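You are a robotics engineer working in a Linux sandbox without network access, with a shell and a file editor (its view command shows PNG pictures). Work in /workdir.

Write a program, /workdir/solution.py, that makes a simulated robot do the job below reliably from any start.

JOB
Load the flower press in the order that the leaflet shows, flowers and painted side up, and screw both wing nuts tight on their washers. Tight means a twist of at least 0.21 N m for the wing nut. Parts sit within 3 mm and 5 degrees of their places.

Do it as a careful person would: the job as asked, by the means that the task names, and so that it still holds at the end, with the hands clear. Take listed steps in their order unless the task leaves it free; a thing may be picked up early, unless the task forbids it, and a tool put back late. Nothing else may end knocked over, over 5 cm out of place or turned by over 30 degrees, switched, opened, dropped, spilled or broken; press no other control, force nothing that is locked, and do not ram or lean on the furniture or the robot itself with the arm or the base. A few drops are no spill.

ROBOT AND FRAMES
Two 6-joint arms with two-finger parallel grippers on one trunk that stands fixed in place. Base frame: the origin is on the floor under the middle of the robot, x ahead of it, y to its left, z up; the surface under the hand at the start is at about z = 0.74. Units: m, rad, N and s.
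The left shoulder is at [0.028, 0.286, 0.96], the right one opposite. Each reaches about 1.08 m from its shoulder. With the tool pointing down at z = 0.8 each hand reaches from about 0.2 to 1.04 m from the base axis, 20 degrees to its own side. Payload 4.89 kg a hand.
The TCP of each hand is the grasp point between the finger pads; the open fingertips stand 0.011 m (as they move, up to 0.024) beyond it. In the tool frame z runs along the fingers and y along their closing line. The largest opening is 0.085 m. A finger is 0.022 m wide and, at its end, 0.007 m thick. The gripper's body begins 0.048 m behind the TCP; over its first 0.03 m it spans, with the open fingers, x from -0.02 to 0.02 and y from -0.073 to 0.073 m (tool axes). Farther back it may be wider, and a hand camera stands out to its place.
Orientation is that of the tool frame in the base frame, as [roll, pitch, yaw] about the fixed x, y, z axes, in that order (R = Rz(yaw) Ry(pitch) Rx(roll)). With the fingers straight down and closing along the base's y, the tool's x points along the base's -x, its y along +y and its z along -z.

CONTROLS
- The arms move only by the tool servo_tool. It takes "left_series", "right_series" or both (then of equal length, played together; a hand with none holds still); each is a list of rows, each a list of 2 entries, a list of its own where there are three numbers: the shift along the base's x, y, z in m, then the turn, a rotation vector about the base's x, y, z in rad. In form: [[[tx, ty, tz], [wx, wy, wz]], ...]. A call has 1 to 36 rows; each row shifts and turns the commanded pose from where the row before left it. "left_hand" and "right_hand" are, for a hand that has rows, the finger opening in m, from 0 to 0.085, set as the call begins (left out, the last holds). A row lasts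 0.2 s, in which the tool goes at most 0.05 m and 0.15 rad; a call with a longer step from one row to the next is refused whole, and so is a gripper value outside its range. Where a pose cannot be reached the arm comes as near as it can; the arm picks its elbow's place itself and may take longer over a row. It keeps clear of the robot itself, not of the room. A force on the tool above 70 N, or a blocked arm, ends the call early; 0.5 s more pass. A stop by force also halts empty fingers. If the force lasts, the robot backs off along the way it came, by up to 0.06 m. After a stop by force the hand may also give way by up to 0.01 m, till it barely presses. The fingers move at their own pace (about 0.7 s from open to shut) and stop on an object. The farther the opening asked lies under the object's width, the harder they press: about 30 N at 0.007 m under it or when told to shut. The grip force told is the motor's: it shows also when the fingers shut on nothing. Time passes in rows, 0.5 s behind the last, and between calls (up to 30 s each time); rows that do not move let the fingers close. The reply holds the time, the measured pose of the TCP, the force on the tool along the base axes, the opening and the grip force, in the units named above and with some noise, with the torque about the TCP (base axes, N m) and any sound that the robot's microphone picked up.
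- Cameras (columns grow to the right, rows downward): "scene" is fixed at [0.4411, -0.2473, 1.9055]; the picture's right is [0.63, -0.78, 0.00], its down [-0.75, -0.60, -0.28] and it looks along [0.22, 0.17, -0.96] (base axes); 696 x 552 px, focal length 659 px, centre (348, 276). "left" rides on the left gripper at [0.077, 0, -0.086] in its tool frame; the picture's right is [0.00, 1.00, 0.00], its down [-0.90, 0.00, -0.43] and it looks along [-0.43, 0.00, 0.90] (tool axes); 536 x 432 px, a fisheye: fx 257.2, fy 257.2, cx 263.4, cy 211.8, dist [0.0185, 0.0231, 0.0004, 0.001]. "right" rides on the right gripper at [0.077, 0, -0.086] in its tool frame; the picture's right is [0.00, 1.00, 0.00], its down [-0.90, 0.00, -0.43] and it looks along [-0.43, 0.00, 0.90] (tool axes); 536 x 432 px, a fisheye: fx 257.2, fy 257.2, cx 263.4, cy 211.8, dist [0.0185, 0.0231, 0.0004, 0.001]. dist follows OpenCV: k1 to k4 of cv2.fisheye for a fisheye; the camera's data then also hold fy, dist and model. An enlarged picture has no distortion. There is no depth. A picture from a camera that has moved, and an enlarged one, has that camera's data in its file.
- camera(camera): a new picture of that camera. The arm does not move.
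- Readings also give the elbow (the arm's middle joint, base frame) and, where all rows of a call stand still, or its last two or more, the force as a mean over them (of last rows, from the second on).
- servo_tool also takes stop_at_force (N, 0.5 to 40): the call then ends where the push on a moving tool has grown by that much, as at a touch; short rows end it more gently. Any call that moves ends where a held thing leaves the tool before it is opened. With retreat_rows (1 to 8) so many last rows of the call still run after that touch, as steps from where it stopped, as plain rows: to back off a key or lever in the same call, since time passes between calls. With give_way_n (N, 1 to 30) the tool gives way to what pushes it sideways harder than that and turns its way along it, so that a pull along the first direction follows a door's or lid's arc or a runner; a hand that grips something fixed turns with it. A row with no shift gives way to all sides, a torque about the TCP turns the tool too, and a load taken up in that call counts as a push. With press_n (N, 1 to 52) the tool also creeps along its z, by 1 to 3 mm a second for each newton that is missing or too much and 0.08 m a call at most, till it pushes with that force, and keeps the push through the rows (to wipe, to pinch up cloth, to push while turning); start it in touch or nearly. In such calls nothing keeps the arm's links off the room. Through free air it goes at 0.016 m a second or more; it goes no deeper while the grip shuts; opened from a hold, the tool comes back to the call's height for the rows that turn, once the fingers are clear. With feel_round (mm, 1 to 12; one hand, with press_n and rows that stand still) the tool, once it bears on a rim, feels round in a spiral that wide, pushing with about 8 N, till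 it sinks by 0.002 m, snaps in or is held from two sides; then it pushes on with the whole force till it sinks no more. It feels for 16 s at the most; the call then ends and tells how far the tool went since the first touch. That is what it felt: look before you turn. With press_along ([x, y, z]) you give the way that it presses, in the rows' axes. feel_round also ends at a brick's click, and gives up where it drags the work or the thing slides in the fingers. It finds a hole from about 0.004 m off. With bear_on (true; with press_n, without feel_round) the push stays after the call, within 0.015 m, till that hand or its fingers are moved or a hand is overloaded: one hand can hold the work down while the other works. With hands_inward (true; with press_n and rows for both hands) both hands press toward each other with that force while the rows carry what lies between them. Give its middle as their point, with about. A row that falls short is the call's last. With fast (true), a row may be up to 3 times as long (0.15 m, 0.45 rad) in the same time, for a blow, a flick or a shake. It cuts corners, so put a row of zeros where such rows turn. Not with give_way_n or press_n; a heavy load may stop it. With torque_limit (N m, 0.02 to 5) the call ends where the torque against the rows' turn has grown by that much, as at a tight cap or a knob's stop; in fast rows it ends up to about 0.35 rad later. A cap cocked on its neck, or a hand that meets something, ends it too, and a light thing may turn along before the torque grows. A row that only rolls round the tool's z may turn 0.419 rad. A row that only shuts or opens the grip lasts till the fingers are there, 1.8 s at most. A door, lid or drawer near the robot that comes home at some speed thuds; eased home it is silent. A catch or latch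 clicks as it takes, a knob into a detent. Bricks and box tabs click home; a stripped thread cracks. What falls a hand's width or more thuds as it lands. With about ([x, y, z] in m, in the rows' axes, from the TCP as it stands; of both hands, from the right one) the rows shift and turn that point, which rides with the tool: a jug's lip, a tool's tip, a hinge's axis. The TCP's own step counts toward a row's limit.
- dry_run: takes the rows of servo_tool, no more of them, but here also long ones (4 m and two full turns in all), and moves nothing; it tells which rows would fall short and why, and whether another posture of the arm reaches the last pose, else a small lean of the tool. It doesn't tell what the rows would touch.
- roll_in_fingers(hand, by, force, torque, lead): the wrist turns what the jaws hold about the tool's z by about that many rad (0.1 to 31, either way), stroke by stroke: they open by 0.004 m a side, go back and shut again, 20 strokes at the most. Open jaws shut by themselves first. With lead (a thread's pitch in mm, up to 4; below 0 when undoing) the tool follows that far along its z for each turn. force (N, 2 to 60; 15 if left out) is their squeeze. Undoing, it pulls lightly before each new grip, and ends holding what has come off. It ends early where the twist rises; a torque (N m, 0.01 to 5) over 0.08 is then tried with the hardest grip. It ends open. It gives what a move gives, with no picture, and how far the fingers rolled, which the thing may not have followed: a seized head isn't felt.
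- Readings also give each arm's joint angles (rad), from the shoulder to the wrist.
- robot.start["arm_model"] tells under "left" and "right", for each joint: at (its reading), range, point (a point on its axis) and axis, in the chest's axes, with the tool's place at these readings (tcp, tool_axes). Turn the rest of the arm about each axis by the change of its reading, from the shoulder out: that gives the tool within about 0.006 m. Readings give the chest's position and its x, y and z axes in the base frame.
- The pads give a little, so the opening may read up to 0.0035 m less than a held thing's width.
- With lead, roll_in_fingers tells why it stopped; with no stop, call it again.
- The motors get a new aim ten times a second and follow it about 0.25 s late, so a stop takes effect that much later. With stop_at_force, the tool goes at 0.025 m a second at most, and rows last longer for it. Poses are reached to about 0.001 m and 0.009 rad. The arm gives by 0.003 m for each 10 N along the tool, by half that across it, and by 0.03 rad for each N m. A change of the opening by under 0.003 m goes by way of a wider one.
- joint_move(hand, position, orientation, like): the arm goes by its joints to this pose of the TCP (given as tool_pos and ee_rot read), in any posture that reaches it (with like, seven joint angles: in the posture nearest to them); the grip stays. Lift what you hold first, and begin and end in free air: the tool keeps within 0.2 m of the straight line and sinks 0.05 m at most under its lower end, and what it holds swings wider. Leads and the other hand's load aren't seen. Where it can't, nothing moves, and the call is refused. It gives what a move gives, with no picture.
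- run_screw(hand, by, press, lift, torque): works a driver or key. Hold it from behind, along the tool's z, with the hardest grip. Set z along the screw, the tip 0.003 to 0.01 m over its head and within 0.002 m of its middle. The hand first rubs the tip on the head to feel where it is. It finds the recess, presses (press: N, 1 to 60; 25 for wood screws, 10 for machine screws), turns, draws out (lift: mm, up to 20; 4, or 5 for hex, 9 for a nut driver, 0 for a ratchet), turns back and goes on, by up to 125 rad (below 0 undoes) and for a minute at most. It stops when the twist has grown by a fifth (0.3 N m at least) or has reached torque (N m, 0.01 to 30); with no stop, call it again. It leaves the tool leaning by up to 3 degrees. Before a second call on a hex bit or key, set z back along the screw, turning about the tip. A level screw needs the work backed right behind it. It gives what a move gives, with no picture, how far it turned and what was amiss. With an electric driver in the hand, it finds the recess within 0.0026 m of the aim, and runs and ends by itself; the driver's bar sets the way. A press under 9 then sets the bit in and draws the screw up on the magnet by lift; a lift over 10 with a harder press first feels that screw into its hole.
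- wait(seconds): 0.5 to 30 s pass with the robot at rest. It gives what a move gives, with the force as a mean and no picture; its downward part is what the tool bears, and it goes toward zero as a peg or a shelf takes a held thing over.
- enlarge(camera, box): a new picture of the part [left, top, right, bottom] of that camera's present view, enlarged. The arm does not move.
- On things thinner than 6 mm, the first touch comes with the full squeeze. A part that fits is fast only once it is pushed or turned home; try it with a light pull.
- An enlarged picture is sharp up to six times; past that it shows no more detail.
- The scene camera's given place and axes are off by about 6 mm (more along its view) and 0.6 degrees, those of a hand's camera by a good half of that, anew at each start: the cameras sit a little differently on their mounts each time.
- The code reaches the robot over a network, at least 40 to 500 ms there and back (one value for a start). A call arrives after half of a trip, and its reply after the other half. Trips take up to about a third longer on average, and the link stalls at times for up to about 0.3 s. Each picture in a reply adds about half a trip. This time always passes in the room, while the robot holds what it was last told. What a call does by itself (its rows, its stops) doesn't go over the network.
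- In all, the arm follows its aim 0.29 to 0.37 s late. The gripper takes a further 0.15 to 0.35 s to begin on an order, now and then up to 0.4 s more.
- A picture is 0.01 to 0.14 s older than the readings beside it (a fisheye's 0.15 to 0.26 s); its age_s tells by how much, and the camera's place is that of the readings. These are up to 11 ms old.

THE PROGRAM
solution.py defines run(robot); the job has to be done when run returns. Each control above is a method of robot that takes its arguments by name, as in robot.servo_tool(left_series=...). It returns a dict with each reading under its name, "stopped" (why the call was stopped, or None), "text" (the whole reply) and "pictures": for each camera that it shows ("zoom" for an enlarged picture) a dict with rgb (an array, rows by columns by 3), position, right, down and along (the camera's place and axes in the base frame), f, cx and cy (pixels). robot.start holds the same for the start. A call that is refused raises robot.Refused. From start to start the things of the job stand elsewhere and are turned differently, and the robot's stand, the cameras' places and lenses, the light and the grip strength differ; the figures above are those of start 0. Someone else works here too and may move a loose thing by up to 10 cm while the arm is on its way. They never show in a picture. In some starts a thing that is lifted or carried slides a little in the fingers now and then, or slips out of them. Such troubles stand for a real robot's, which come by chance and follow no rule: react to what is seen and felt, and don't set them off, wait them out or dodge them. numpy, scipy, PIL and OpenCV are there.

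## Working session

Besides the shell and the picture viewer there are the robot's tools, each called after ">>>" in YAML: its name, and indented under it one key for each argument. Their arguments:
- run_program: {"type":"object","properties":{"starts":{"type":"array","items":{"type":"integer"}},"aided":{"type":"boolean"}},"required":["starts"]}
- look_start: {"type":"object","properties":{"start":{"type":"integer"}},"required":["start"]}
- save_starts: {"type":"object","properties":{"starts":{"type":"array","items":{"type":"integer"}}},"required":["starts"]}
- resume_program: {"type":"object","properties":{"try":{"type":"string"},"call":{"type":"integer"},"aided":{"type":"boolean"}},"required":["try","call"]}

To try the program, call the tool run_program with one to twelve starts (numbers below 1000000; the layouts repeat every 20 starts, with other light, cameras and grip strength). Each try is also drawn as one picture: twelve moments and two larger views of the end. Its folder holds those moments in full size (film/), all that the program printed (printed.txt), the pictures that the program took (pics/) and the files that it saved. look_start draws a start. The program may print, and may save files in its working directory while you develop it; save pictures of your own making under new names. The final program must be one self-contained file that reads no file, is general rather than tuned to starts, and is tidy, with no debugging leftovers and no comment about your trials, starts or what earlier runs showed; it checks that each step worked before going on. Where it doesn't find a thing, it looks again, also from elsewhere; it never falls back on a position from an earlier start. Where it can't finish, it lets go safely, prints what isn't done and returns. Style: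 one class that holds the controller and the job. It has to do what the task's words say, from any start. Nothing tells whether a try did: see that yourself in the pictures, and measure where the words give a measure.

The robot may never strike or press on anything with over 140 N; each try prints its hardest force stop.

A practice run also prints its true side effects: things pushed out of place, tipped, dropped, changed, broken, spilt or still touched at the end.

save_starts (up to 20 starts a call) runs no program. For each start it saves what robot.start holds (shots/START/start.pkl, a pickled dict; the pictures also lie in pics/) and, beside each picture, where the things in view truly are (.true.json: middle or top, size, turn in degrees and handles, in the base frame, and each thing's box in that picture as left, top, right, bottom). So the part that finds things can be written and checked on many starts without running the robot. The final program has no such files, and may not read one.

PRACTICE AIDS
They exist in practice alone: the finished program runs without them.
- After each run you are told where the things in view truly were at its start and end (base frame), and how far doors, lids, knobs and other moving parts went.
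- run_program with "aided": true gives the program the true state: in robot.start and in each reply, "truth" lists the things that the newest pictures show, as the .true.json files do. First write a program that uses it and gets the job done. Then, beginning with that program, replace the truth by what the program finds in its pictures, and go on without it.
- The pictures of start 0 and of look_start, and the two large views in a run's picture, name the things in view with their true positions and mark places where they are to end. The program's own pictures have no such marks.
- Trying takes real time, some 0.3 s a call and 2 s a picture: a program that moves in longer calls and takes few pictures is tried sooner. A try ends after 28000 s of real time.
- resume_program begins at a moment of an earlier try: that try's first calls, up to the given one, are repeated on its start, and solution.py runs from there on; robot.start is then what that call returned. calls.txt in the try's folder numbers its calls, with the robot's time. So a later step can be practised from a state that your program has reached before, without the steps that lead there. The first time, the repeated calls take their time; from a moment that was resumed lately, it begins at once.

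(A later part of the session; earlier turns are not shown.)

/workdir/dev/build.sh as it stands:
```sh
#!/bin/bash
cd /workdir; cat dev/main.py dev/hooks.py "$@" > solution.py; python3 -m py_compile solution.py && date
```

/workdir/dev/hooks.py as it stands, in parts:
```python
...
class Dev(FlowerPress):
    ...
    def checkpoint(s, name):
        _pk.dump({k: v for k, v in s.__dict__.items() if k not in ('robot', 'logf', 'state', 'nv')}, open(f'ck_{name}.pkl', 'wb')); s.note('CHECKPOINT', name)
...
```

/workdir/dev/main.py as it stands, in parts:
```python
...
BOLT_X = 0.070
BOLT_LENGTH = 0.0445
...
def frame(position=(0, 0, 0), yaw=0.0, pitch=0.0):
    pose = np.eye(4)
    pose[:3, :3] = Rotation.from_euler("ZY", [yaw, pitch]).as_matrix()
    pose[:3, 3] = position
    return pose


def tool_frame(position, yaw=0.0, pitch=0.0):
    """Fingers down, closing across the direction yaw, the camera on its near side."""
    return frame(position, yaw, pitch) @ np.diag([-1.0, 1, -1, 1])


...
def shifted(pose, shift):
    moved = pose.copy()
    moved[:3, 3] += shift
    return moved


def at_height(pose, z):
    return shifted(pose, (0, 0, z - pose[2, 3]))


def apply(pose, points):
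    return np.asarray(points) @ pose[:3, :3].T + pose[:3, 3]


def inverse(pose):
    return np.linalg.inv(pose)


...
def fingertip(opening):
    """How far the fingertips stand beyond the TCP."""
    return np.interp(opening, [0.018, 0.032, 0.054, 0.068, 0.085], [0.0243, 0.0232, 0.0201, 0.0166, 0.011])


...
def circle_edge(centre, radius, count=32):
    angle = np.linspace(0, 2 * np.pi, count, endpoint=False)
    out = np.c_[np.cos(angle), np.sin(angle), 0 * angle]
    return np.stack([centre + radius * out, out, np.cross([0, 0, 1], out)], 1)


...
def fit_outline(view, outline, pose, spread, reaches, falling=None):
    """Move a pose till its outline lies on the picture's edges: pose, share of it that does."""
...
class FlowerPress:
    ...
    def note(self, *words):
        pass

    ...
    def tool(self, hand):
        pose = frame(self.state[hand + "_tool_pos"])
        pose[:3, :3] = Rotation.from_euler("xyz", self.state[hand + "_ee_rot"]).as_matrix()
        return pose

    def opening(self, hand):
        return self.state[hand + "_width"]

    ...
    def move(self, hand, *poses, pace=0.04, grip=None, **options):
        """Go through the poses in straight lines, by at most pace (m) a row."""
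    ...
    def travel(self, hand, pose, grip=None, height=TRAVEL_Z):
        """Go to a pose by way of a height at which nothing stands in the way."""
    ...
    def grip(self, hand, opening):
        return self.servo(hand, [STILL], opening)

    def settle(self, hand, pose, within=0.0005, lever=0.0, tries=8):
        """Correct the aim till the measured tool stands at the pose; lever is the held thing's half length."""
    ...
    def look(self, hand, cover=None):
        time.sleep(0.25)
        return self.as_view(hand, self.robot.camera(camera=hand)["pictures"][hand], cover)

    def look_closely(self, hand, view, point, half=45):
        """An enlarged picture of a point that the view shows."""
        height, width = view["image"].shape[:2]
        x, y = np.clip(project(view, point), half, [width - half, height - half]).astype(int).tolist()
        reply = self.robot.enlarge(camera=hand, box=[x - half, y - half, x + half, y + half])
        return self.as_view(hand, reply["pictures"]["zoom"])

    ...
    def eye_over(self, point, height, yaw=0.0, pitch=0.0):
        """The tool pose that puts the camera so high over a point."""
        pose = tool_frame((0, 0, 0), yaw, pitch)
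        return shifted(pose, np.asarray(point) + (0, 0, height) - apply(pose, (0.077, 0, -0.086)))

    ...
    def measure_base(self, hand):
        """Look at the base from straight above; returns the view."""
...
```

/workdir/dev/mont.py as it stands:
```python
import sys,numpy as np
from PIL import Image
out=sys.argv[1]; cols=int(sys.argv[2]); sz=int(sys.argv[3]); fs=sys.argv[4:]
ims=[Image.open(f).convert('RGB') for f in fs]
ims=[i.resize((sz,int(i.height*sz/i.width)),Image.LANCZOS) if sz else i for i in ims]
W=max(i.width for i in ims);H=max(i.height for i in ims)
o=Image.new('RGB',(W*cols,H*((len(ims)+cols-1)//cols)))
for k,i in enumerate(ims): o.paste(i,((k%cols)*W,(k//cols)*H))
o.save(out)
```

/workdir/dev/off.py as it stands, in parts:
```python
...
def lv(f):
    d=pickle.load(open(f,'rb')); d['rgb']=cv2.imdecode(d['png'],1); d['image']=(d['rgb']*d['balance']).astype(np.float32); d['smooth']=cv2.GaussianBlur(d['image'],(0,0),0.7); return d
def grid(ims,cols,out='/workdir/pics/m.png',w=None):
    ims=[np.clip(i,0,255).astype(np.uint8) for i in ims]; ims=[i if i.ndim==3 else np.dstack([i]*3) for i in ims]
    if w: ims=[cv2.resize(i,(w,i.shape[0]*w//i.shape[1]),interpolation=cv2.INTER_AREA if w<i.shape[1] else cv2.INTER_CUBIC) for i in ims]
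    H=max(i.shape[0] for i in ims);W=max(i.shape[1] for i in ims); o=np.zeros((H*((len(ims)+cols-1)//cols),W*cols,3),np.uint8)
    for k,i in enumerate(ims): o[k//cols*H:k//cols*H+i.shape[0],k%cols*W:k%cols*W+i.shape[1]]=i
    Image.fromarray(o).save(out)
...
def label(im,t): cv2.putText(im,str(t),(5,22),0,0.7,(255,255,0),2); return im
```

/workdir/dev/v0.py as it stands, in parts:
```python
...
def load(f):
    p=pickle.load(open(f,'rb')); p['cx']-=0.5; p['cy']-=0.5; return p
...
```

```bash
cd /workdir/runs; cut -c1-190 005_start0/log.txt | head -14; echo; grep -v settle 005_start11/log.txt | cut -c1-200 | sed 's/the force on the tool changed.*got/F/' | head -100
```

```text
[3 3s v1] base [ 0.7831 -0.0587  0.7577] 0.6381 contrast 0.49 share 0.97
[5 7s v2] base [ 0.7766 -0.0556  0.7636] 0.6354 contrast 0.42 share 0.96
[7 10s v3] base [ 0.7796 -0.0548  0.7624] 0.6367 contrast 0.46 share 1.0
[9 12s v4] base [ 0.7796 -0.0551  0.7629] 0.6365 contrast 0.44 share 1.0
[11 13s v5] base [ 0.7797 -0.0552  0.7629] 0.6356 contrast 0.46 share 1.0
[13 16s v6] base [ 0.7804 -0.0556  0.7631] 0.6377 contrast 0.54 share 1.0
[13 16s v6] calibration left [ 0.05 -4.92  5.72 -0.41 -0.23 -2.28 -4.48  4.79  0.1   0.45  0.17] median miss 0.10153095268271391
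[15 21s v7] measure base [ 0.7765 -0.0573  0.7566] 0.6381 share 0.99
[17 24s v8] spacer [0.7342 0.2597 0.7662] -0.058 contrast 0.71 share 0.94
[19 27s v9] spacer [0.7342 0.2595 0.7661] -0.0561 contrast 0.69 share 0.87
[20 29s v9] settle [   -5.4   -53.    -47.3   422.1    62.4 -1225.9]
[20 29s v9] Traceback (most recent call last):
  File "solution.py", line 596, in run
    d.do_job()

[3 3s v1] base contrast 0.11156571344325417
[5 5s v2] base contrast 0.11052077792541326
[7 8s v3] base [ 0.4331 -0.1133  0.7552] -1.3732 contrast 0.58 share 0.97
[9 11s v4] base [ 0.4275 -0.1136  0.754 ] -1.3764 contrast 0.67 share 0.99
[11 14s v5] base [ 0.4293 -0.1134  0.7527] -1.3747 contrast 0.57 share 1.0
[13 16s v6] base [ 0.4334 -0.1145  0.7546] -1.3733 contrast 0.59 share 1.0
[15 19s v7] base [ 0.4327 -0.1162  0.7529] -1.3748 contrast 0.59 share 0.97
[17 22s v8] base [ 0.4324 -0.1196  0.7536] -1.3746 contrast 0.78 share 0.99
[17 22s v8] calibration left [-2.17 -1.21 -3.92  1.13 -2.11  1.28  2.73 -4.02  0.61 -3.48  0.05] median miss 0.1032915195682959
[19 23s v9] measure base [ 0.4294 -0.1166  0.7562] -1.377 share 0.99
[21 27s v10] spacer [0.5843 0.2234 0.7647] 0.1667 contrast 0.75 share 1.0
[23 29s v11] spacer [0.5845 0.224  0.7666] 0.1684 contrast 0.64 share 0.87
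[27 35s v11] grip 0.0541 29.8 [-0.7, 0.0, -0.2]
[30 38s v12] held [ 0.45 -0.11 10.52] [-7.  2.  2.] share 0.89
[32 42s v13] held [0.75 0.73 8.04] [-3. 22. 10.] share 0.69
[32 42s v13] hover base [ 0.4293 -0.1164  0.756 ] -1.377 share 1.0 46
[36 46s v13] in None [0.4293, -0.1174, 0.8063] [0.5, 0.3, -0.4]
[37 48s v13] down None [0.429, -0.1166, 0.7777] [-0.7, -0.1, 0.9]
[40 51s v14] measure base [ 0.4295 -0.1168  0.7566] -1.3753 share 0.99
[40 51s v14] placed [ -0.9  -0.4   4.6  19.8 -12.5   3.4] share 0.66 stack 0.004
[42 55s v15] flower blotter [0.5972 0.1468 0.7635] 0.1655 contrast 0.73 share 1.0
[44 58s v16] flower blotter [0.5977 0.1468 0.7643] 0.1665 contrast 0.67 share 0.96
[47 61s v16] grip 0.054 33.5 [-0.9, 0.1, 3.4]
[50 64s v17] held [ 0.57 -0.21 12.43] [10.  4. -1.] share 0.86
[52 68s v18] held [ 1.05  0.37 12.39] [16.  3. -2.] share 0.88
[52 68s v18] hover base [ 0.4296 -0.1164  0.756 ] -1.372 share 0.99 69
[56 73s v18] in None [0.4292, -0.1178, 0.8088] [1.2, -0.5, 0.5]
[57 74s v18] down None [0.4297, -0.1172, 0.7817] [-0.2, 0.4, 0.9]
[60 77s v19] measure base [ 0.4294 -0.1168  0.7564] -1.3751 share 0.99
[60 77s v19] placed [0.2 0.3 7.2 0.3 0.2 4.6] share 0.92 stack 0.006
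[62 81s v20] pink blotter [0.5712 0.301  0.7644] 0.1655 contrast 0.89 share 1.0
[64 84s v21] pink blotter [0.5715 0.301  0.7641] 0.1665 contrast 0.81 share 1.0
[68 89s v21] grip 0.0539 33.1 [-0.3, 0.2, -0.1]
[71 91s v22] held [ 0.09 -0.08 11.48] [19.  1. -0.] share 0.88
[73 95s v23] held [ 0.35  0.22 11.53] [24. -0. -0.] share 0.84
[73 95s v23] hover base [ 0.4292 -0.1165  0.756 ] -1.3749 share 0.96 48
[76 99s v23] in None [0.4291, -0.1168, 0.8084] [-0.2, 0.4, 0.4]
[77 101s v23] stopped: stopped in row 5 (left hand): F
[77 101s v23] down stopped in row 5 (left hand): F [0.4298, -0.1173, 0.
[80 103s v24] measure base [ 0.4295 -0.1167  0.7569] -1.3751 share 0.99
[80 103s v24] placed [ 0.3  0.1  9.2 -0.7  1.9  1.7] share 0.97 stack 0.008
[82 107s v25] spacer [0.61   0.0699 0.7648] 0.1673 contrast 0.59 share 1.0
[84 110s v26] spacer [0.6104 0.07   0.7668] 0.1683 contrast 0.66 share 0.85
[87 115s v26] grip 0.0542 33.9 [0.1, 0.6, -0.2]
[90 118s v27] held [-0.66 -0.09 10.31] [10.  1. -1.] share 0.88
[92 121s v28] held [-0.09  0.69  7.83] [12. 21.  3.] share 0.69
[92 121s v28] hover base [ 0.4293 -0.1166  0.756 ] -1.3747 share 1.0 45
[95 125s v28] in None [0.4285, -0.1167, 0.8068] [-0.9, 0.7, -0.2]
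[96 127s v28] down None [0.4284, -0.1158, 0.7855] [0.3, -0.1, -0.1]
[99 130s v29] measure base [ 0.4293 -0.1169  0.7568] -1.3719 share 0.99
[99 130s v29] placed [ -0.7  -0.5  14.2   8.4 -30.1  -0.4] share 0.79 stack 0.012
[102 137s v30] base [ 0.4295 -0.1179  0.7483] -1.3699 contrast 0.78 share 0.99
[104 140s v31] base [ 0.428  -0.1159  0.7487] -1.3699 contrast 0.69 share 1.0
[106 142s v32] base [ 0.4318 -0.1172  0.7489] -1.3704 contrast 0.77 share 1.0
[108 145s v33] base [ 0.4275 -0.1182  0.7483] -1.3692 contrast 0.74 share 0.98
[110 147s v34] base [ 0.4288 -0.1165  0.7483] -1.3709 contrast 0.77 share 0.99
[110 147s v34] calibration right [-0.89  2.57 -7.17  0.22  2.15  1.69  0.28 -0.18 -0.35  0.93  0.12] median miss 0.06571157914848264
[112 153s v35] measure base [ 0.4289 -0.1169  0.7555] -1.3706 share 0.99
[114 156s v36] flower blotter [ 0.6009 -0.5731  0.7635] 0.2237 contrast 0.64 share 1.0
[116 159s v37] flower blotter [ 0.6017 -0.5732  0.7634] 0.225 contrast 0.67 share 0.92
[120 164s v37] grip 0.054 33.6 [-0.3, 0.5, 0.2]
[123 166s v38] held [ 0.23 -0.82 12.41] [-8.  5. -1.] share 0.8
[125 170s v39] held [-0.68 -0.32 12.68] [-13.   5.  -1.] share 0.79
[125 170s v39] hover base [ 0.4291 -0.1174  0.756 ] -1.3715 share 1.0 70
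[128 174s v39] in None [0.4285, -0.117, 0.8089] [-0.7, 0.7, 0.2]
[129 176s v39] down None [0.4288, -0.1168, 0.789] [-0.3, 0.0, 0.5]
[132 179s v40] measure base [ 0.4288 -0.1176  0.7561] -1.3711 share 0.99
[132 179s v40] placed [-0.4 -0.4 14.5 -2.1  3.3  1.4] share 0.97 stack 0.014
[134 182s v41] pink blotter [ 0.5665 -0.3408  0.7645] 0.2234 contrast 0.72 share 0.8
[136 184s v42] pink blotter [ 0.5544 -0.3439  0.7634] 0.2252 contrast 0.77 share 0.68
[141 190s v42] grip 0.054 33.3 [0.9, 0.1, 0.7]
[144 193s v43] held [-1.78 -0.66 12.99] [-2.  2. -2.] share 0.52
[146 196s v44] held [-2.62  0.31 13.13] [-4. -1. -3.] share 0.52
[146 196s v44] hover base [ 0.4292 -0.1172  0.756 ] -1.371 share 1.0 70
[150 201s v44] stopped: stopped in row 4 (right hand): F
[150 201s v44] in stopped in row 4 (right hand): F [0.4281, -0.1149, 0.
[151 202s v44] stopped: stopped in row 2 (right hand): F
[151 202s v44] down stopped in row 2 (right hand): F [0.4281, -0.1149, 
[154 205s v45] measure base [ 0.429  -0.1174  0.7558] -1.3714 share 0.73
[154 205s v45] placed [ 0.3  4.8 16.2  2.7  2.  -4.9] share 0.22 stack 0.016
[156 208s v46] spacer [ 0.5659 -0.4209  0.7659] 0.2232 contrast 0.63 share 1.0
[158 210s v47] spacer [ 0.5668 -0.4211  0.7662] 0.2251 contrast 0.59 share 0.84
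[162 215s v47] grip 0.0539 33.3 [0.5, 0.3, 0.5]
[165 218s v48] held [ 0.05 -0.99 11.96] [ 5. 10.  2.] share 0.79
[167 221s v49] held [-0.54  0.04  7.25] [ 2. 73. -2.] share 0.53
[167 221s v49] hover base [ 0.4289 -0.115   0.756 ] -1.3685 share 0.89 28
[172 226s v49] stopped: stopped in row 1 (right hand): the held thing left the tool; the commanded pose is now the measured one
[173 227s v49] stopped: stopped in row 3 (right hand): F
[173 227s v49] in stopped in row 3 (right hand): F [0.4264, -0.1177, 0.
[174 228s v49] stopped: stopped in row 1 (right hand): F
[174 228s v49] down stopped in row 1 (right hand): F [0.4267, -0.1171, 
[177 231s v50] measure base [ 0.4291 -0.1175  0.7557] -1.3717 share 0.85
[177 231s v50] placed [ 1.  -0.5 21.8 -2.7 -3.2 -0.3] share 0.56 stack 0.02
[179 234s v51] top board [ 0.5846 -0.4965  0.771 ] 0.2237 contrast 0.8 share 0.88
[181 237s v52] top board [ 0.5842 -0.4973  0.7698] 0.2244 contrast 0.8 share 0.9
[184 242s v52] grip 0.0541 36.8 [0.9, -0.5, -1.1]
[187 244s v53] held [ 0.27 -0.69  6.12] [-7. -1. -1.] share 0.79
[189 248s v54] held [-0.64 -0.55 10.02] [-10. -36.  10.] share 0.67
[189 248s v54] hover base [ 0.4292 -0.1174  0.756 ] -1.371 share 1.0 70
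[192 252s v54] in None [0.4296, -0.1178, 0.814] [-0.3, -0.6, -0.8]
```

```bash
cd /workdir/runs; grep -v settle 005_start18/log.txt | cut -c1-130 | sed -n 7,20p; cd ../dev; cat > show.py <<'EOF'
from off import *
run=sys.argv[1]; w=int(sys.argv[2]); cols=int(sys.argv[3])
grid([label(lv(f'/workdir/runs/{run}/v{int(n):03d}.pkl')['rgb'].copy(),n) for n in sys.argv[4:]],cols,w=w)
EOF
python3 - <<'EOF'
from off import *
L=[('005_start0',9),('005_start11',12),('005_start11',13),('005_start11',14),('005_start11',41),('005_start11',42),('005_start11',43),('005_start11',44),('005_start11',54)]
grid([label(lv(f'/workdir/runs/{r}/v{n:03d}.pkl')['rgb'].copy(),n) for r,n in L],3)
v=lv('/workdir/runs/005_start0/v009.pkl'); print(v['tool'])
EOF
tail -5 ../runs/005_start0/calls.txt
```

```text
[13 22s v6] calibration left [ 0.37 -0.24 -6.2   0.18 -0.14 -0.14  0.05  3.06 -0.28 -0.65  0.12] median miss 0.0769464997126269
[15 28s v7] measure base [0.5698 0.0174 0.7561] 1.5004 share 0.99
[17 32s v8] spacer [0.5767 0.3597 0.7661] 0.0641 contrast 0.67 share 0.76
[19 35s v9] spacer [0.5633 0.3589 0.7653] 0.0684 contrast 0.61 share 0.68
[22 40s v9] grip 0.0536 26.7 [0.1, -0.1, -0.2]
[25 43s v10] held [-0.12  0.2  11.09] [-6. -0. -2.] share 0.5
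[27 47s v11] held [ 0.   -0.19 10.23] [-17.  25.  -6.] share 0.57
[27 47s v11] hover base [0.57   0.0172 0.756 ] 1.501 share 1.0 47
[30 51s v11] stopped: stopped in row 2 (left hand): the force on the tool changed by as much as was asked; the commanded pose now 
[30 51s v11] in stopped in row 2 (left hand): the force on the tool changed by as much as was asked; the commanded pose now lies o
[31 53s v11] stopped: stopped in row 3 (left hand): the force on the tool changed by as much as was asked; the commanded pose now 
[31 53s v11] down stopped in row 3 (left hand): the force on the tool changed by as much as was asked; the commanded pose now lies
[34 56s v12] measure base [0.5701 0.0174 0.7561] 1.501 share 0.74
[34 56s v12] placed [-0.  0.  4.  0.  0.  0.] share 0.0 stack 0.004
[[-0.3965 -0.8778  0.2689  0.7395]
 [-0.9043  0.3229 -0.2793  0.3125]
 [ 0.1583 -0.3539 -0.9218  0.8625]
 [ 0.      0.      0.      1.    ]]
16 24.2 s servo_tool
17 24.6 s camera
18 26.8 s servo_tool
19 27.2 s camera
20 28.7 s servo_tool
```

View /workdir/pics/m.png

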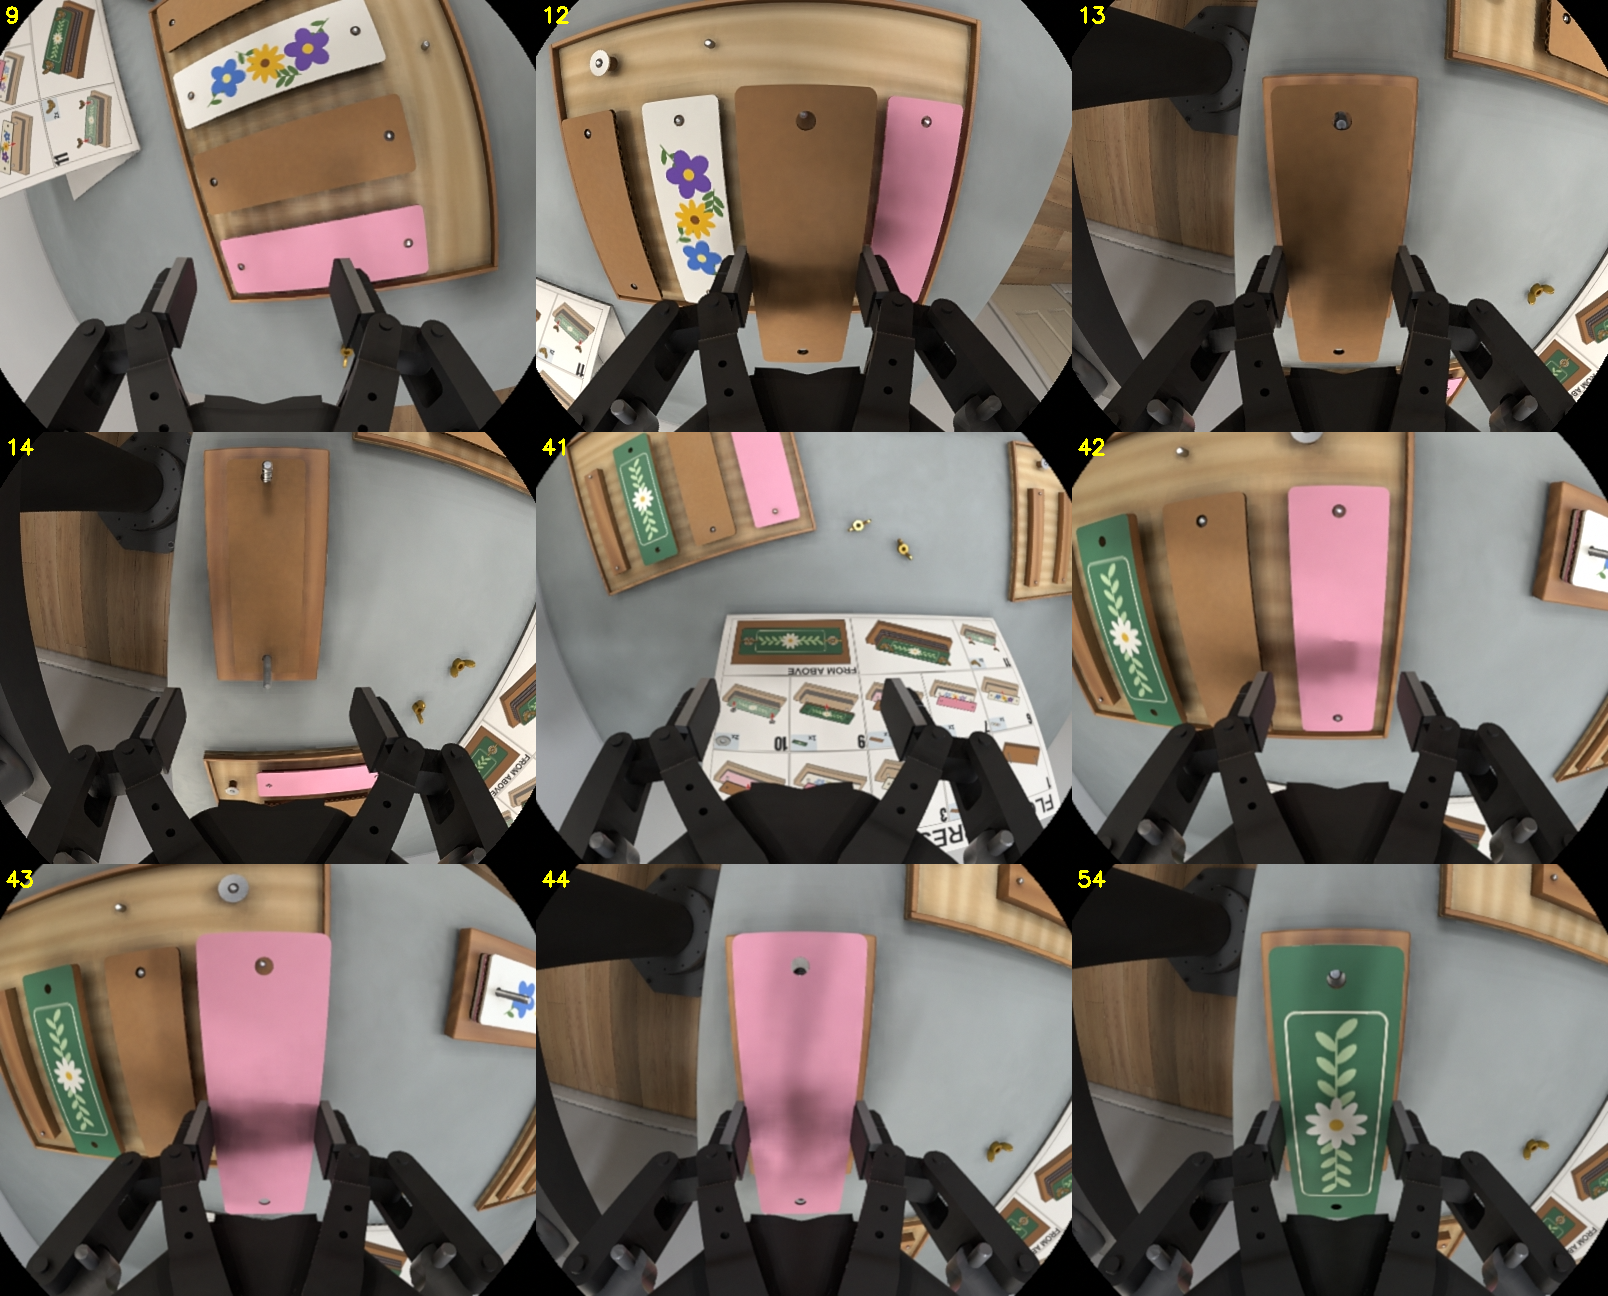

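```bash
cd /workdir; grep -E "calibration|measure base" runs/005_start1/log.txt | cut -c1-170 | sed -n '1,2p;7p;12p'; cat > dev/x1.py <<'EOF'

def resume(robot, path):
    np.set_printoptions(suppress=True, linewidth=200)
    d = Dev(robot); ck=_pk.load(open(path,'rb')); d.__dict__.update(ck); return d
def washer_outline(eye):
    inner=circle_edge((0,0,0),0.0032,24)
    return np.concatenate([circle_edge((0,0,0),0.009,48),inner])
def bolt_outline(eye):
    e=circle_edge((0,0,-0.001),0.003,32)
    return np.concatenate([circle_edge((0,0,0),0.002,32)])
def run(robot):
    d=resume(robot,'/workdir/runs/005_start1/ck_end.pkl')
    try:
        h='left'; S=lambda: (d.state[h+'_tool_pos'], d.state[h+'_wrist_force'], d.state[h+'_wrist_torque'], d.opening(h), d.state[h+'_grasp_force'])
        d.measure_base(h)
        bolt=apply(d.base,(-BOLT_X,0,BOLT_LENGTH))
        d.travel(h,d.eye_over(bolt,0.135,0),grip=0.04)
        v=d.look(h); z=d.look_closely(h,v,bolt)
        p,sh=fit_outline(z,bolt_outline,frame(bolt),[.001,.001,1e-6,1e-6,1e-6,1e-6],(8,5,3)); d.note('bolt',bolt,p[:3,3],sh)
        bolt=p[:3,3]
        w=np.array([0.539,0.112,0.7626])
        d.travel(h,d.eye_over(w,0.14,0),grip=0.03)
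        v=d.look(h); z=d.look_closely(h,v,w)
        p,sh=fit_outline(z,washer_outline,frame(w),[.002,.002,.001,1e-6,1e-6,1e-6],(12,8,5,3)); d.note('washer',p[:3,3],sh)
        g=tool_frame(np.r_[p[:2,3],0.761-0.004+fingertip(0.018)],0)
        d.travel(h,g,height=0.81); d.settle(h,g,0.0006)
        held=inverse(d.tool(h))@p; d.note('exp held',held[:3,3])
        d.grip(h,0.010); d.note('grip',S())
        d.move(h,shifted(d.aim[h],(0,0,0.01)),pace=0.005)
        d.move(h,at_height(d.aim[h],0.835))
        def inhand(held):
            v=d.look(h); z=d.look_closely(h,v,(v['tool']@held)[:3,3])
            p,sh=fit_outline(z,washer_outline,z['tool']@held,[.002,.001,.002,0.02,0.1,1e-6],(12,8,5,3)); held=inverse(z['tool'])@p
            d.note('held',held[:3,3]*1000,np.round(held[:3,2],3),sh); return held
        held=inhand(held)
        def tool_for(height): return shifted(tool_frame((0,0,0),0), bolt+(0,0,height)-apply(tool_frame((0,0,0),0),held[:3,3]))
        d.travel(h,tool_for(0.004),height=0.835); d.settle(h,tool_for(0.004),0.0004)
        held=inhand(held); d.settle(h,tool_for(0.003),0.0004)
        d.move(h,shifted(d.aim[h],(0,0,-0.007)),pace=0.002,stop_at_force=2); d.note('in',S())
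        held=inhand(held)
        d.move(h,at_height(d.aim[h],0.786+fingertip(0.018)+0.001),pace=0.003,stop_at_force=3); d.note('down',S())
        d.grip(h,0.03)
        d.travel(h,d.eye_over(bolt,0.135,0),grip=0.04)
        v=d.look(h); z=d.look_closely(h,v,bolt)
        p,sh=fit_outline(z,bolt_outline,frame(bolt),[.001,.001,1e-6,1e-6,1e-6,1e-6],(8,5,3)); d.note('bolt',bolt,p[:3,3],sh)
        bolt=p[:3,3]
        # nut
        n=np.array([0.484,0.238,0.756])
        d.travel(h,d.eye_over(n,0.15,0),grip=0.03)
        v=d.look(h); z=d.look_closely(h,v,n)
        p,sh=fit_outline(z,lambda eye:circle_edge((0,0,0),0.0065,48),frame(n),[.002,.002,1e-6,1e-6,1e-6,1e-6],(12,8,5,3)); d.note('nut',p[:3,3],sh)
        g=tool_frame(np.r_[p[:2,3],0.748+0.0025+fingertip(0.013)],np.radians(89))
        d.travel(h,g,height=0.81); d.settle(h,g,0.0006)
        held=inverse(d.tool(h))@p; d.note('exp held',held[:3,3])
        v=d.look(h); z=d.look_closely(h,v,p[:3,3])
        d.grip(h,0.005); d.note('grip',S())
        d.move(h,at_height(d.aim[h],0.835),pace=0.02)
        v=d.look(h); z=d.look_closely(h,v,(v['tool']@held)[:3,3])
        T=tool_frame((0,0,0),1.5); T=shifted(T,bolt+(0,0,0.008+0.002)-apply(T,held[:3,3]))
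        d.travel(h,T,height=0.835); d.settle(h,T,0.0004)
        v=d.look(h); z=d.look_closely(h,v,(v['tool']@held)[:3,3])
        d.held=held; d.bolt=bolt
        d.checkpoint('nut')
        d.state=robot.servo_tool(right_series=[[[0,-0.045,0],[0,0,0]]]*24)
        d.note(d.state['stopped'],'|',d.state['text'])
        d.state=robot.servo_tool(right_series=[[[0,0.04,0],[0,0,0]]]*2)
        d.note(d.state['stopped'],'|',d.state['right_tool_pos'])
    except Exception:
        d.note(_tb.format_exc()); print('EXC', _tb.format_exc()[-300:])
EOF
dev/build.sh dev/x1.py
```

```text
[13 24s v6] calibration left [-0.83 -1.26  6.43 -1.67  5.97 -2.94  2.88  1.46 -0.24  3.1   0.24] median miss 0.07001110966791102
[15 28s v7] measure base [ 0.621  -0.0943  0.7559] -0.3262 share 0.99
[107 198s v32] calibration right [ 2.19 -1.7  -1.03 -0.78 -2.95  1.95 -0.56  0.14 -1.5  -0.03  0.41] median miss 0.08499068161760606
[197 352s v53] measure base [ 0.6184 -0.0913  0.7552] -0.3314 share 0.88
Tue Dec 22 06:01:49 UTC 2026
```

>>> resume_program:
  try: "runs/005_start1"
  call: 198
  aided: true

```text
start 1: the program ran to its end; ended at 448 s after 61 calls; force stops 2, the hardest at 76 N; side effects: none; picture: runs/006_start1/film.png
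truly, at the start (base frame, m): flower press base middle [0.622, -0.094, 0.77], turned 161.0 degrees; corrugated spacer middle [0.655, 0.136, 0.764], turned 20.0 degrees; flower blotter middle [0.628, 0.209, 0.763], turned 20.0 degrees; pink blotter middle [0.661, -0.268, 0.763], turned -15.0 degrees; corrugated spacer middle [0.641, -0.344, 0.764], turned -15.0 degrees; flower blotter middle [0.601, -0.494, 0.763], turned -15.0 degrees; pink blotter middle [0.575, 0.356, 0.763], turned 20.0 degrees; corrugated spacer middle [0.602, 0.283, 0.764], turned 20.0 degrees; press top board middle [0.621, -0.419, 0.766], turned -15.0 degrees; washer middle [0.539, 0.112, 0.762], turned -70.0 degrees; washer middle [0.543, -0.254, 0.762], turned -105.0 degrees; wing nut middle [0.484, 0.238, 0.757], turned 89.0 degrees; wing nut middle [0.481, -0.444, 0.757], turned 147.0 degrees; blotter tray middle [0.594, 0.239, 0.753], turned -70.0 degrees; spacer tray middle [0.61, -0.376, 0.753], turned -105.0 degrees; flower press leaflet middle [0.909, -0.164, 0.873], turned -84.0 degrees
truly, at the end (base frame, m): flower press base middle [0.619, -0.091, 0.77], turned 161.0 degrees; corrugated spacer middle [0.619, -0.091, 0.767], turned -19.0 degrees; flower blotter middle [0.62, -0.091, 0.762], turned -19.0 degrees; pink blotter middle [0.62, -0.091, 0.771], turned -19.0 degrees; corrugated spacer middle [0.619, -0.092, 0.774], turned -19.0 degrees; flower blotter middle [0.62, -0.091, 0.77], turned -19.0 degrees; pink blotter middle [0.62, -0.091, 0.764], turned -19.0 degrees; corrugated spacer middle [0.62, -0.091, 0.759], turned -19.0 degrees; press top board middle [0.62, -0.091, 0.781], turned -19.0 degrees; washer middle [0.553, -0.068, 0.786], turned -67.0 degrees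; washer middle [0.543, -0.254, 0.762], turned -105.0 degrees; wing nut middle [0.483, 0.237, 0.757], turned 92.0 degrees; wing nut middle [0.481, -0.444, 0.757], turned 147.0 degrees; spacer tray middle [0.61, -0.376, 0.753], turned -105.0 degrees; blotter tray middle [0.594, 0.238, 0.753], turned -70.0 degrees; flower press leaflet middle [0.909, -0.164, 0.873], turned -84.0 degrees
```

```bash
cd /workdir; grep -v "^left_\|^right_[ewgj]\|^chest" runs/006_start1/log.txt | cut -c1-260; cd dev; python3 show.py 006_start1 400 4 3 5 7 9 11 13 15 16 17 19 20 21
```

```text
[2 361s v1] measure base [ 0.6192 -0.0917  0.7567] -0.3315 share 0.84
[5 364s v3] bolt [ 0.55300272 -0.06892299  0.8005    ] [ 0.55342546 -0.06931295  0.8005    ] 1.0
[8 369s v5] washer [0.53864268 0.11145098 0.76188201] 0.6805555555555556
[9 372s v5] settle [-0.2 -1.   3.4 -3.6  2.   3.6]
[10 374s v5] settle [-0.7 -0.2  0.4 -3.6  0.   5.6]
[11 375s v5] settle [ 0.3  0.3 -0.7 -3.6  0.   5.6]
[11 375s v5] exp held [-0.00034127  0.00018062  0.02011877]
[12 377s v5] grip ([0.5384, 0.1112, 0.782], [0.1, -0.8, 0.7], [-0.02, 0.02, -0.02], 0.0167, 44.7)
[16 381s v7] held [ 0.6171923  -0.42236756 19.73324388] [-0.013  0.031 -0.999] 0.5769230769230769
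[17 385s v7] settle [-2.2 -1.6  1.2 -1.6  0.   3.6]
[18 386s v7] settle [-0.6 -0.9  0.2 -1.6  0.   3.6]
[19 388s v7] settle [ 0.2 -0.2  0.2 -1.6  0.   3.6]
[21 388s v9] held [ 1.0709362  -0.47663633 19.45890641] [-0.013  0.029 -0.999] 0.58
[21 388s v9] settle [ 0.7 -0.1 -1.  -1.6  0.   3.6]
[22 391s v9] settle [-0.   0.7 -0.1 -1.6  0.   3.6]
[23 392s v9] settle [-0.   0.7 -0.  -1.6 -0.  -5.6]
[24 394s v9] settle [ 0.2  0.6 -0.8 -1.6 -0.  -5.6]
[25 395s v9] settle [ 0.8 -0.1 -0.  -1.6  0.   3.6]
[26 396s v9] settle [ 0.8 -0.1 -0.1 -1.6  0.   3.6]
[27 398s v9] settle [ 0.9 -0.2 -0.   5.6  5.   3.6]
[28 399s v9] settle [-0.7  0.2 -1.1 -1.6  2.  -5.6]
[30 402s v9] in ([0.5549, -0.0683, 0.8147], [-0.1, -0.6, -0.1], [0.01, 0.0, -0.01], 0.0167, 43.6)
[32 402s v11] held [ 2.5785271  -0.57335425 18.27058277] [ 0.047  0.028 -0.998] 0.7
[33 406s v11] down ([0.5539, -0.068, 0.8103], [1.5, -1.3, 0.3], [-0.04, -0.04, 0.02], 0.0167, 43.7)
[37 410s v13] bolt [ 0.55342546 -0.06931295  0.8005    ] [ 0.55326356 -0.0688498   0.80049999] 1.0
[40 415s v15] nut [0.48378415 0.23727232 0.75599998] 0.8958333333333334
[41 420s v15] settle [-4.1  0.1 -4.1 -3.2 -8.5  6.7]
[42 422s v15] settle [ 0.5 -0.3 -3.4  1.8 -8.6  1.8]
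[43 423s v15] settle [ 1.6 -0.3 -2.7  3.9 -3.7  1.8]
[44 425s v15] settle [ 2.9 -0.5 -1.9  4.9 -6.7  1.8]
[45 426s v15] settle [ 0.9 -0.2 -2.8 -2.1 -3.6  1.7]
[46 427s v15] settle [-0.5 -0.2 -3.1  1.9 -6.6 -0.2]
[47 429s v15] settle [  2.3  -0.3  -1.8  -0.2 -12.6  -0.2]
[48 430s v15] settle [ 3.9 -0.4 -0.9 -4.   0.5 -0.2]
[49 432s v15] exp held [0.00038983 0.00364567 0.02259424]
[52 435s v17] stopped: stopped in row 1 (left hand): the force on the tool passed its limit at 76 N (the readings are from after the stop); the commanded pose is now the measured one
[52 435s v17] grip ([0.485, 0.2371, 0.7798], [-2.3, -1.8, 6.0], [-0.06, -0.05, 0.03], 0.0071, 0.0)
[56 441s v19] settle [ 0.5 -0.2  0.6 -0.4 -5.6  4.4]
[57 443s v19] settle [-0.1  0.4  0.4  2.7 -3.8  4.4]
[59 443s v21] CHECKPOINT nut
[59 443s v21] stopped in row 6 (right hand): the force on the tool passed its limit at 70 N (the readings are from after the stop); the commanded pose is now the measured one | t: 446.6
right_tool_pos: [0.5631, -0.6261, 0.9799]
right joints allow a turn about the tool's z of: [3.665, -2.269]
stops so far: 2, the hardest at 76 N
stopped in row 6 (right hand): the force on the tool passed its limit at 70 N (the readings are from after the stop); the commanded pose is now the measured one
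[59 443s v21] None | [0.5655, -0.5481, 0.9789]
```

View /workdir/pics/m.png

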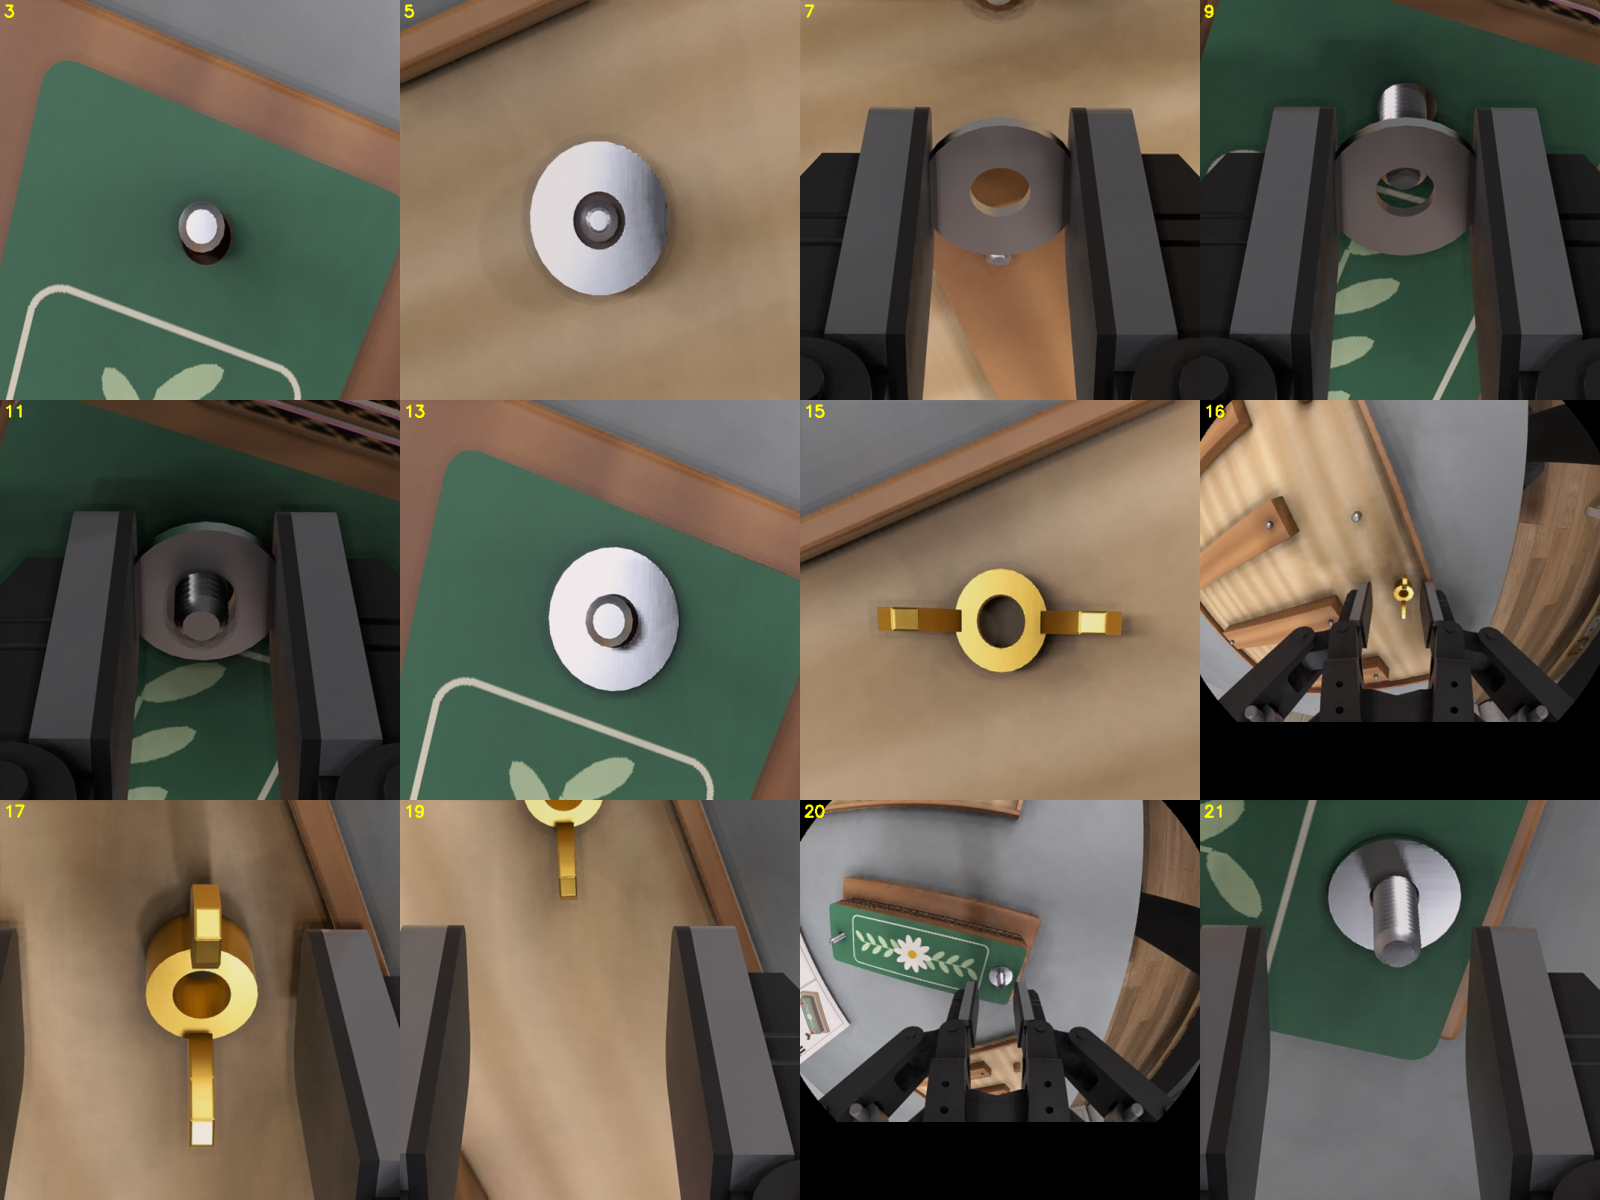

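```bash
cd /workdir; grep "^right_" runs/006_start1/log.txt; ls runs/006_start1/film; python3 dev/mont.py pics/m.png 2 0 runs/006_start1/film/11* runs/005_start11/film/11*
```

```text
right_tool_pos: [0.5631, -0.6261, 0.9799]
right_ee_rot: [-3.141, 0.0, 3.135]
right_wrist_force: [-0.8, 3.7, 2.3]
right_wrist_torque: [-0.27, -0.05, -0.06]
right_width: 0.0854
right_grasp_force: 0.0
right_joint angles: [-0.637, 0.161, 0.0, 1.824, 1.984, 1.571, -0.63]
right_elbow: [0.1196, -0.4575, 1.3769]
00_0s.png
01_28s.png
02_51s.png
03_72s.png
04_96s.png
05_125s.png
06_149s.png
07_187s.png
08_235s.png
09_292s.png
10_364s.png
11_448s.png
```

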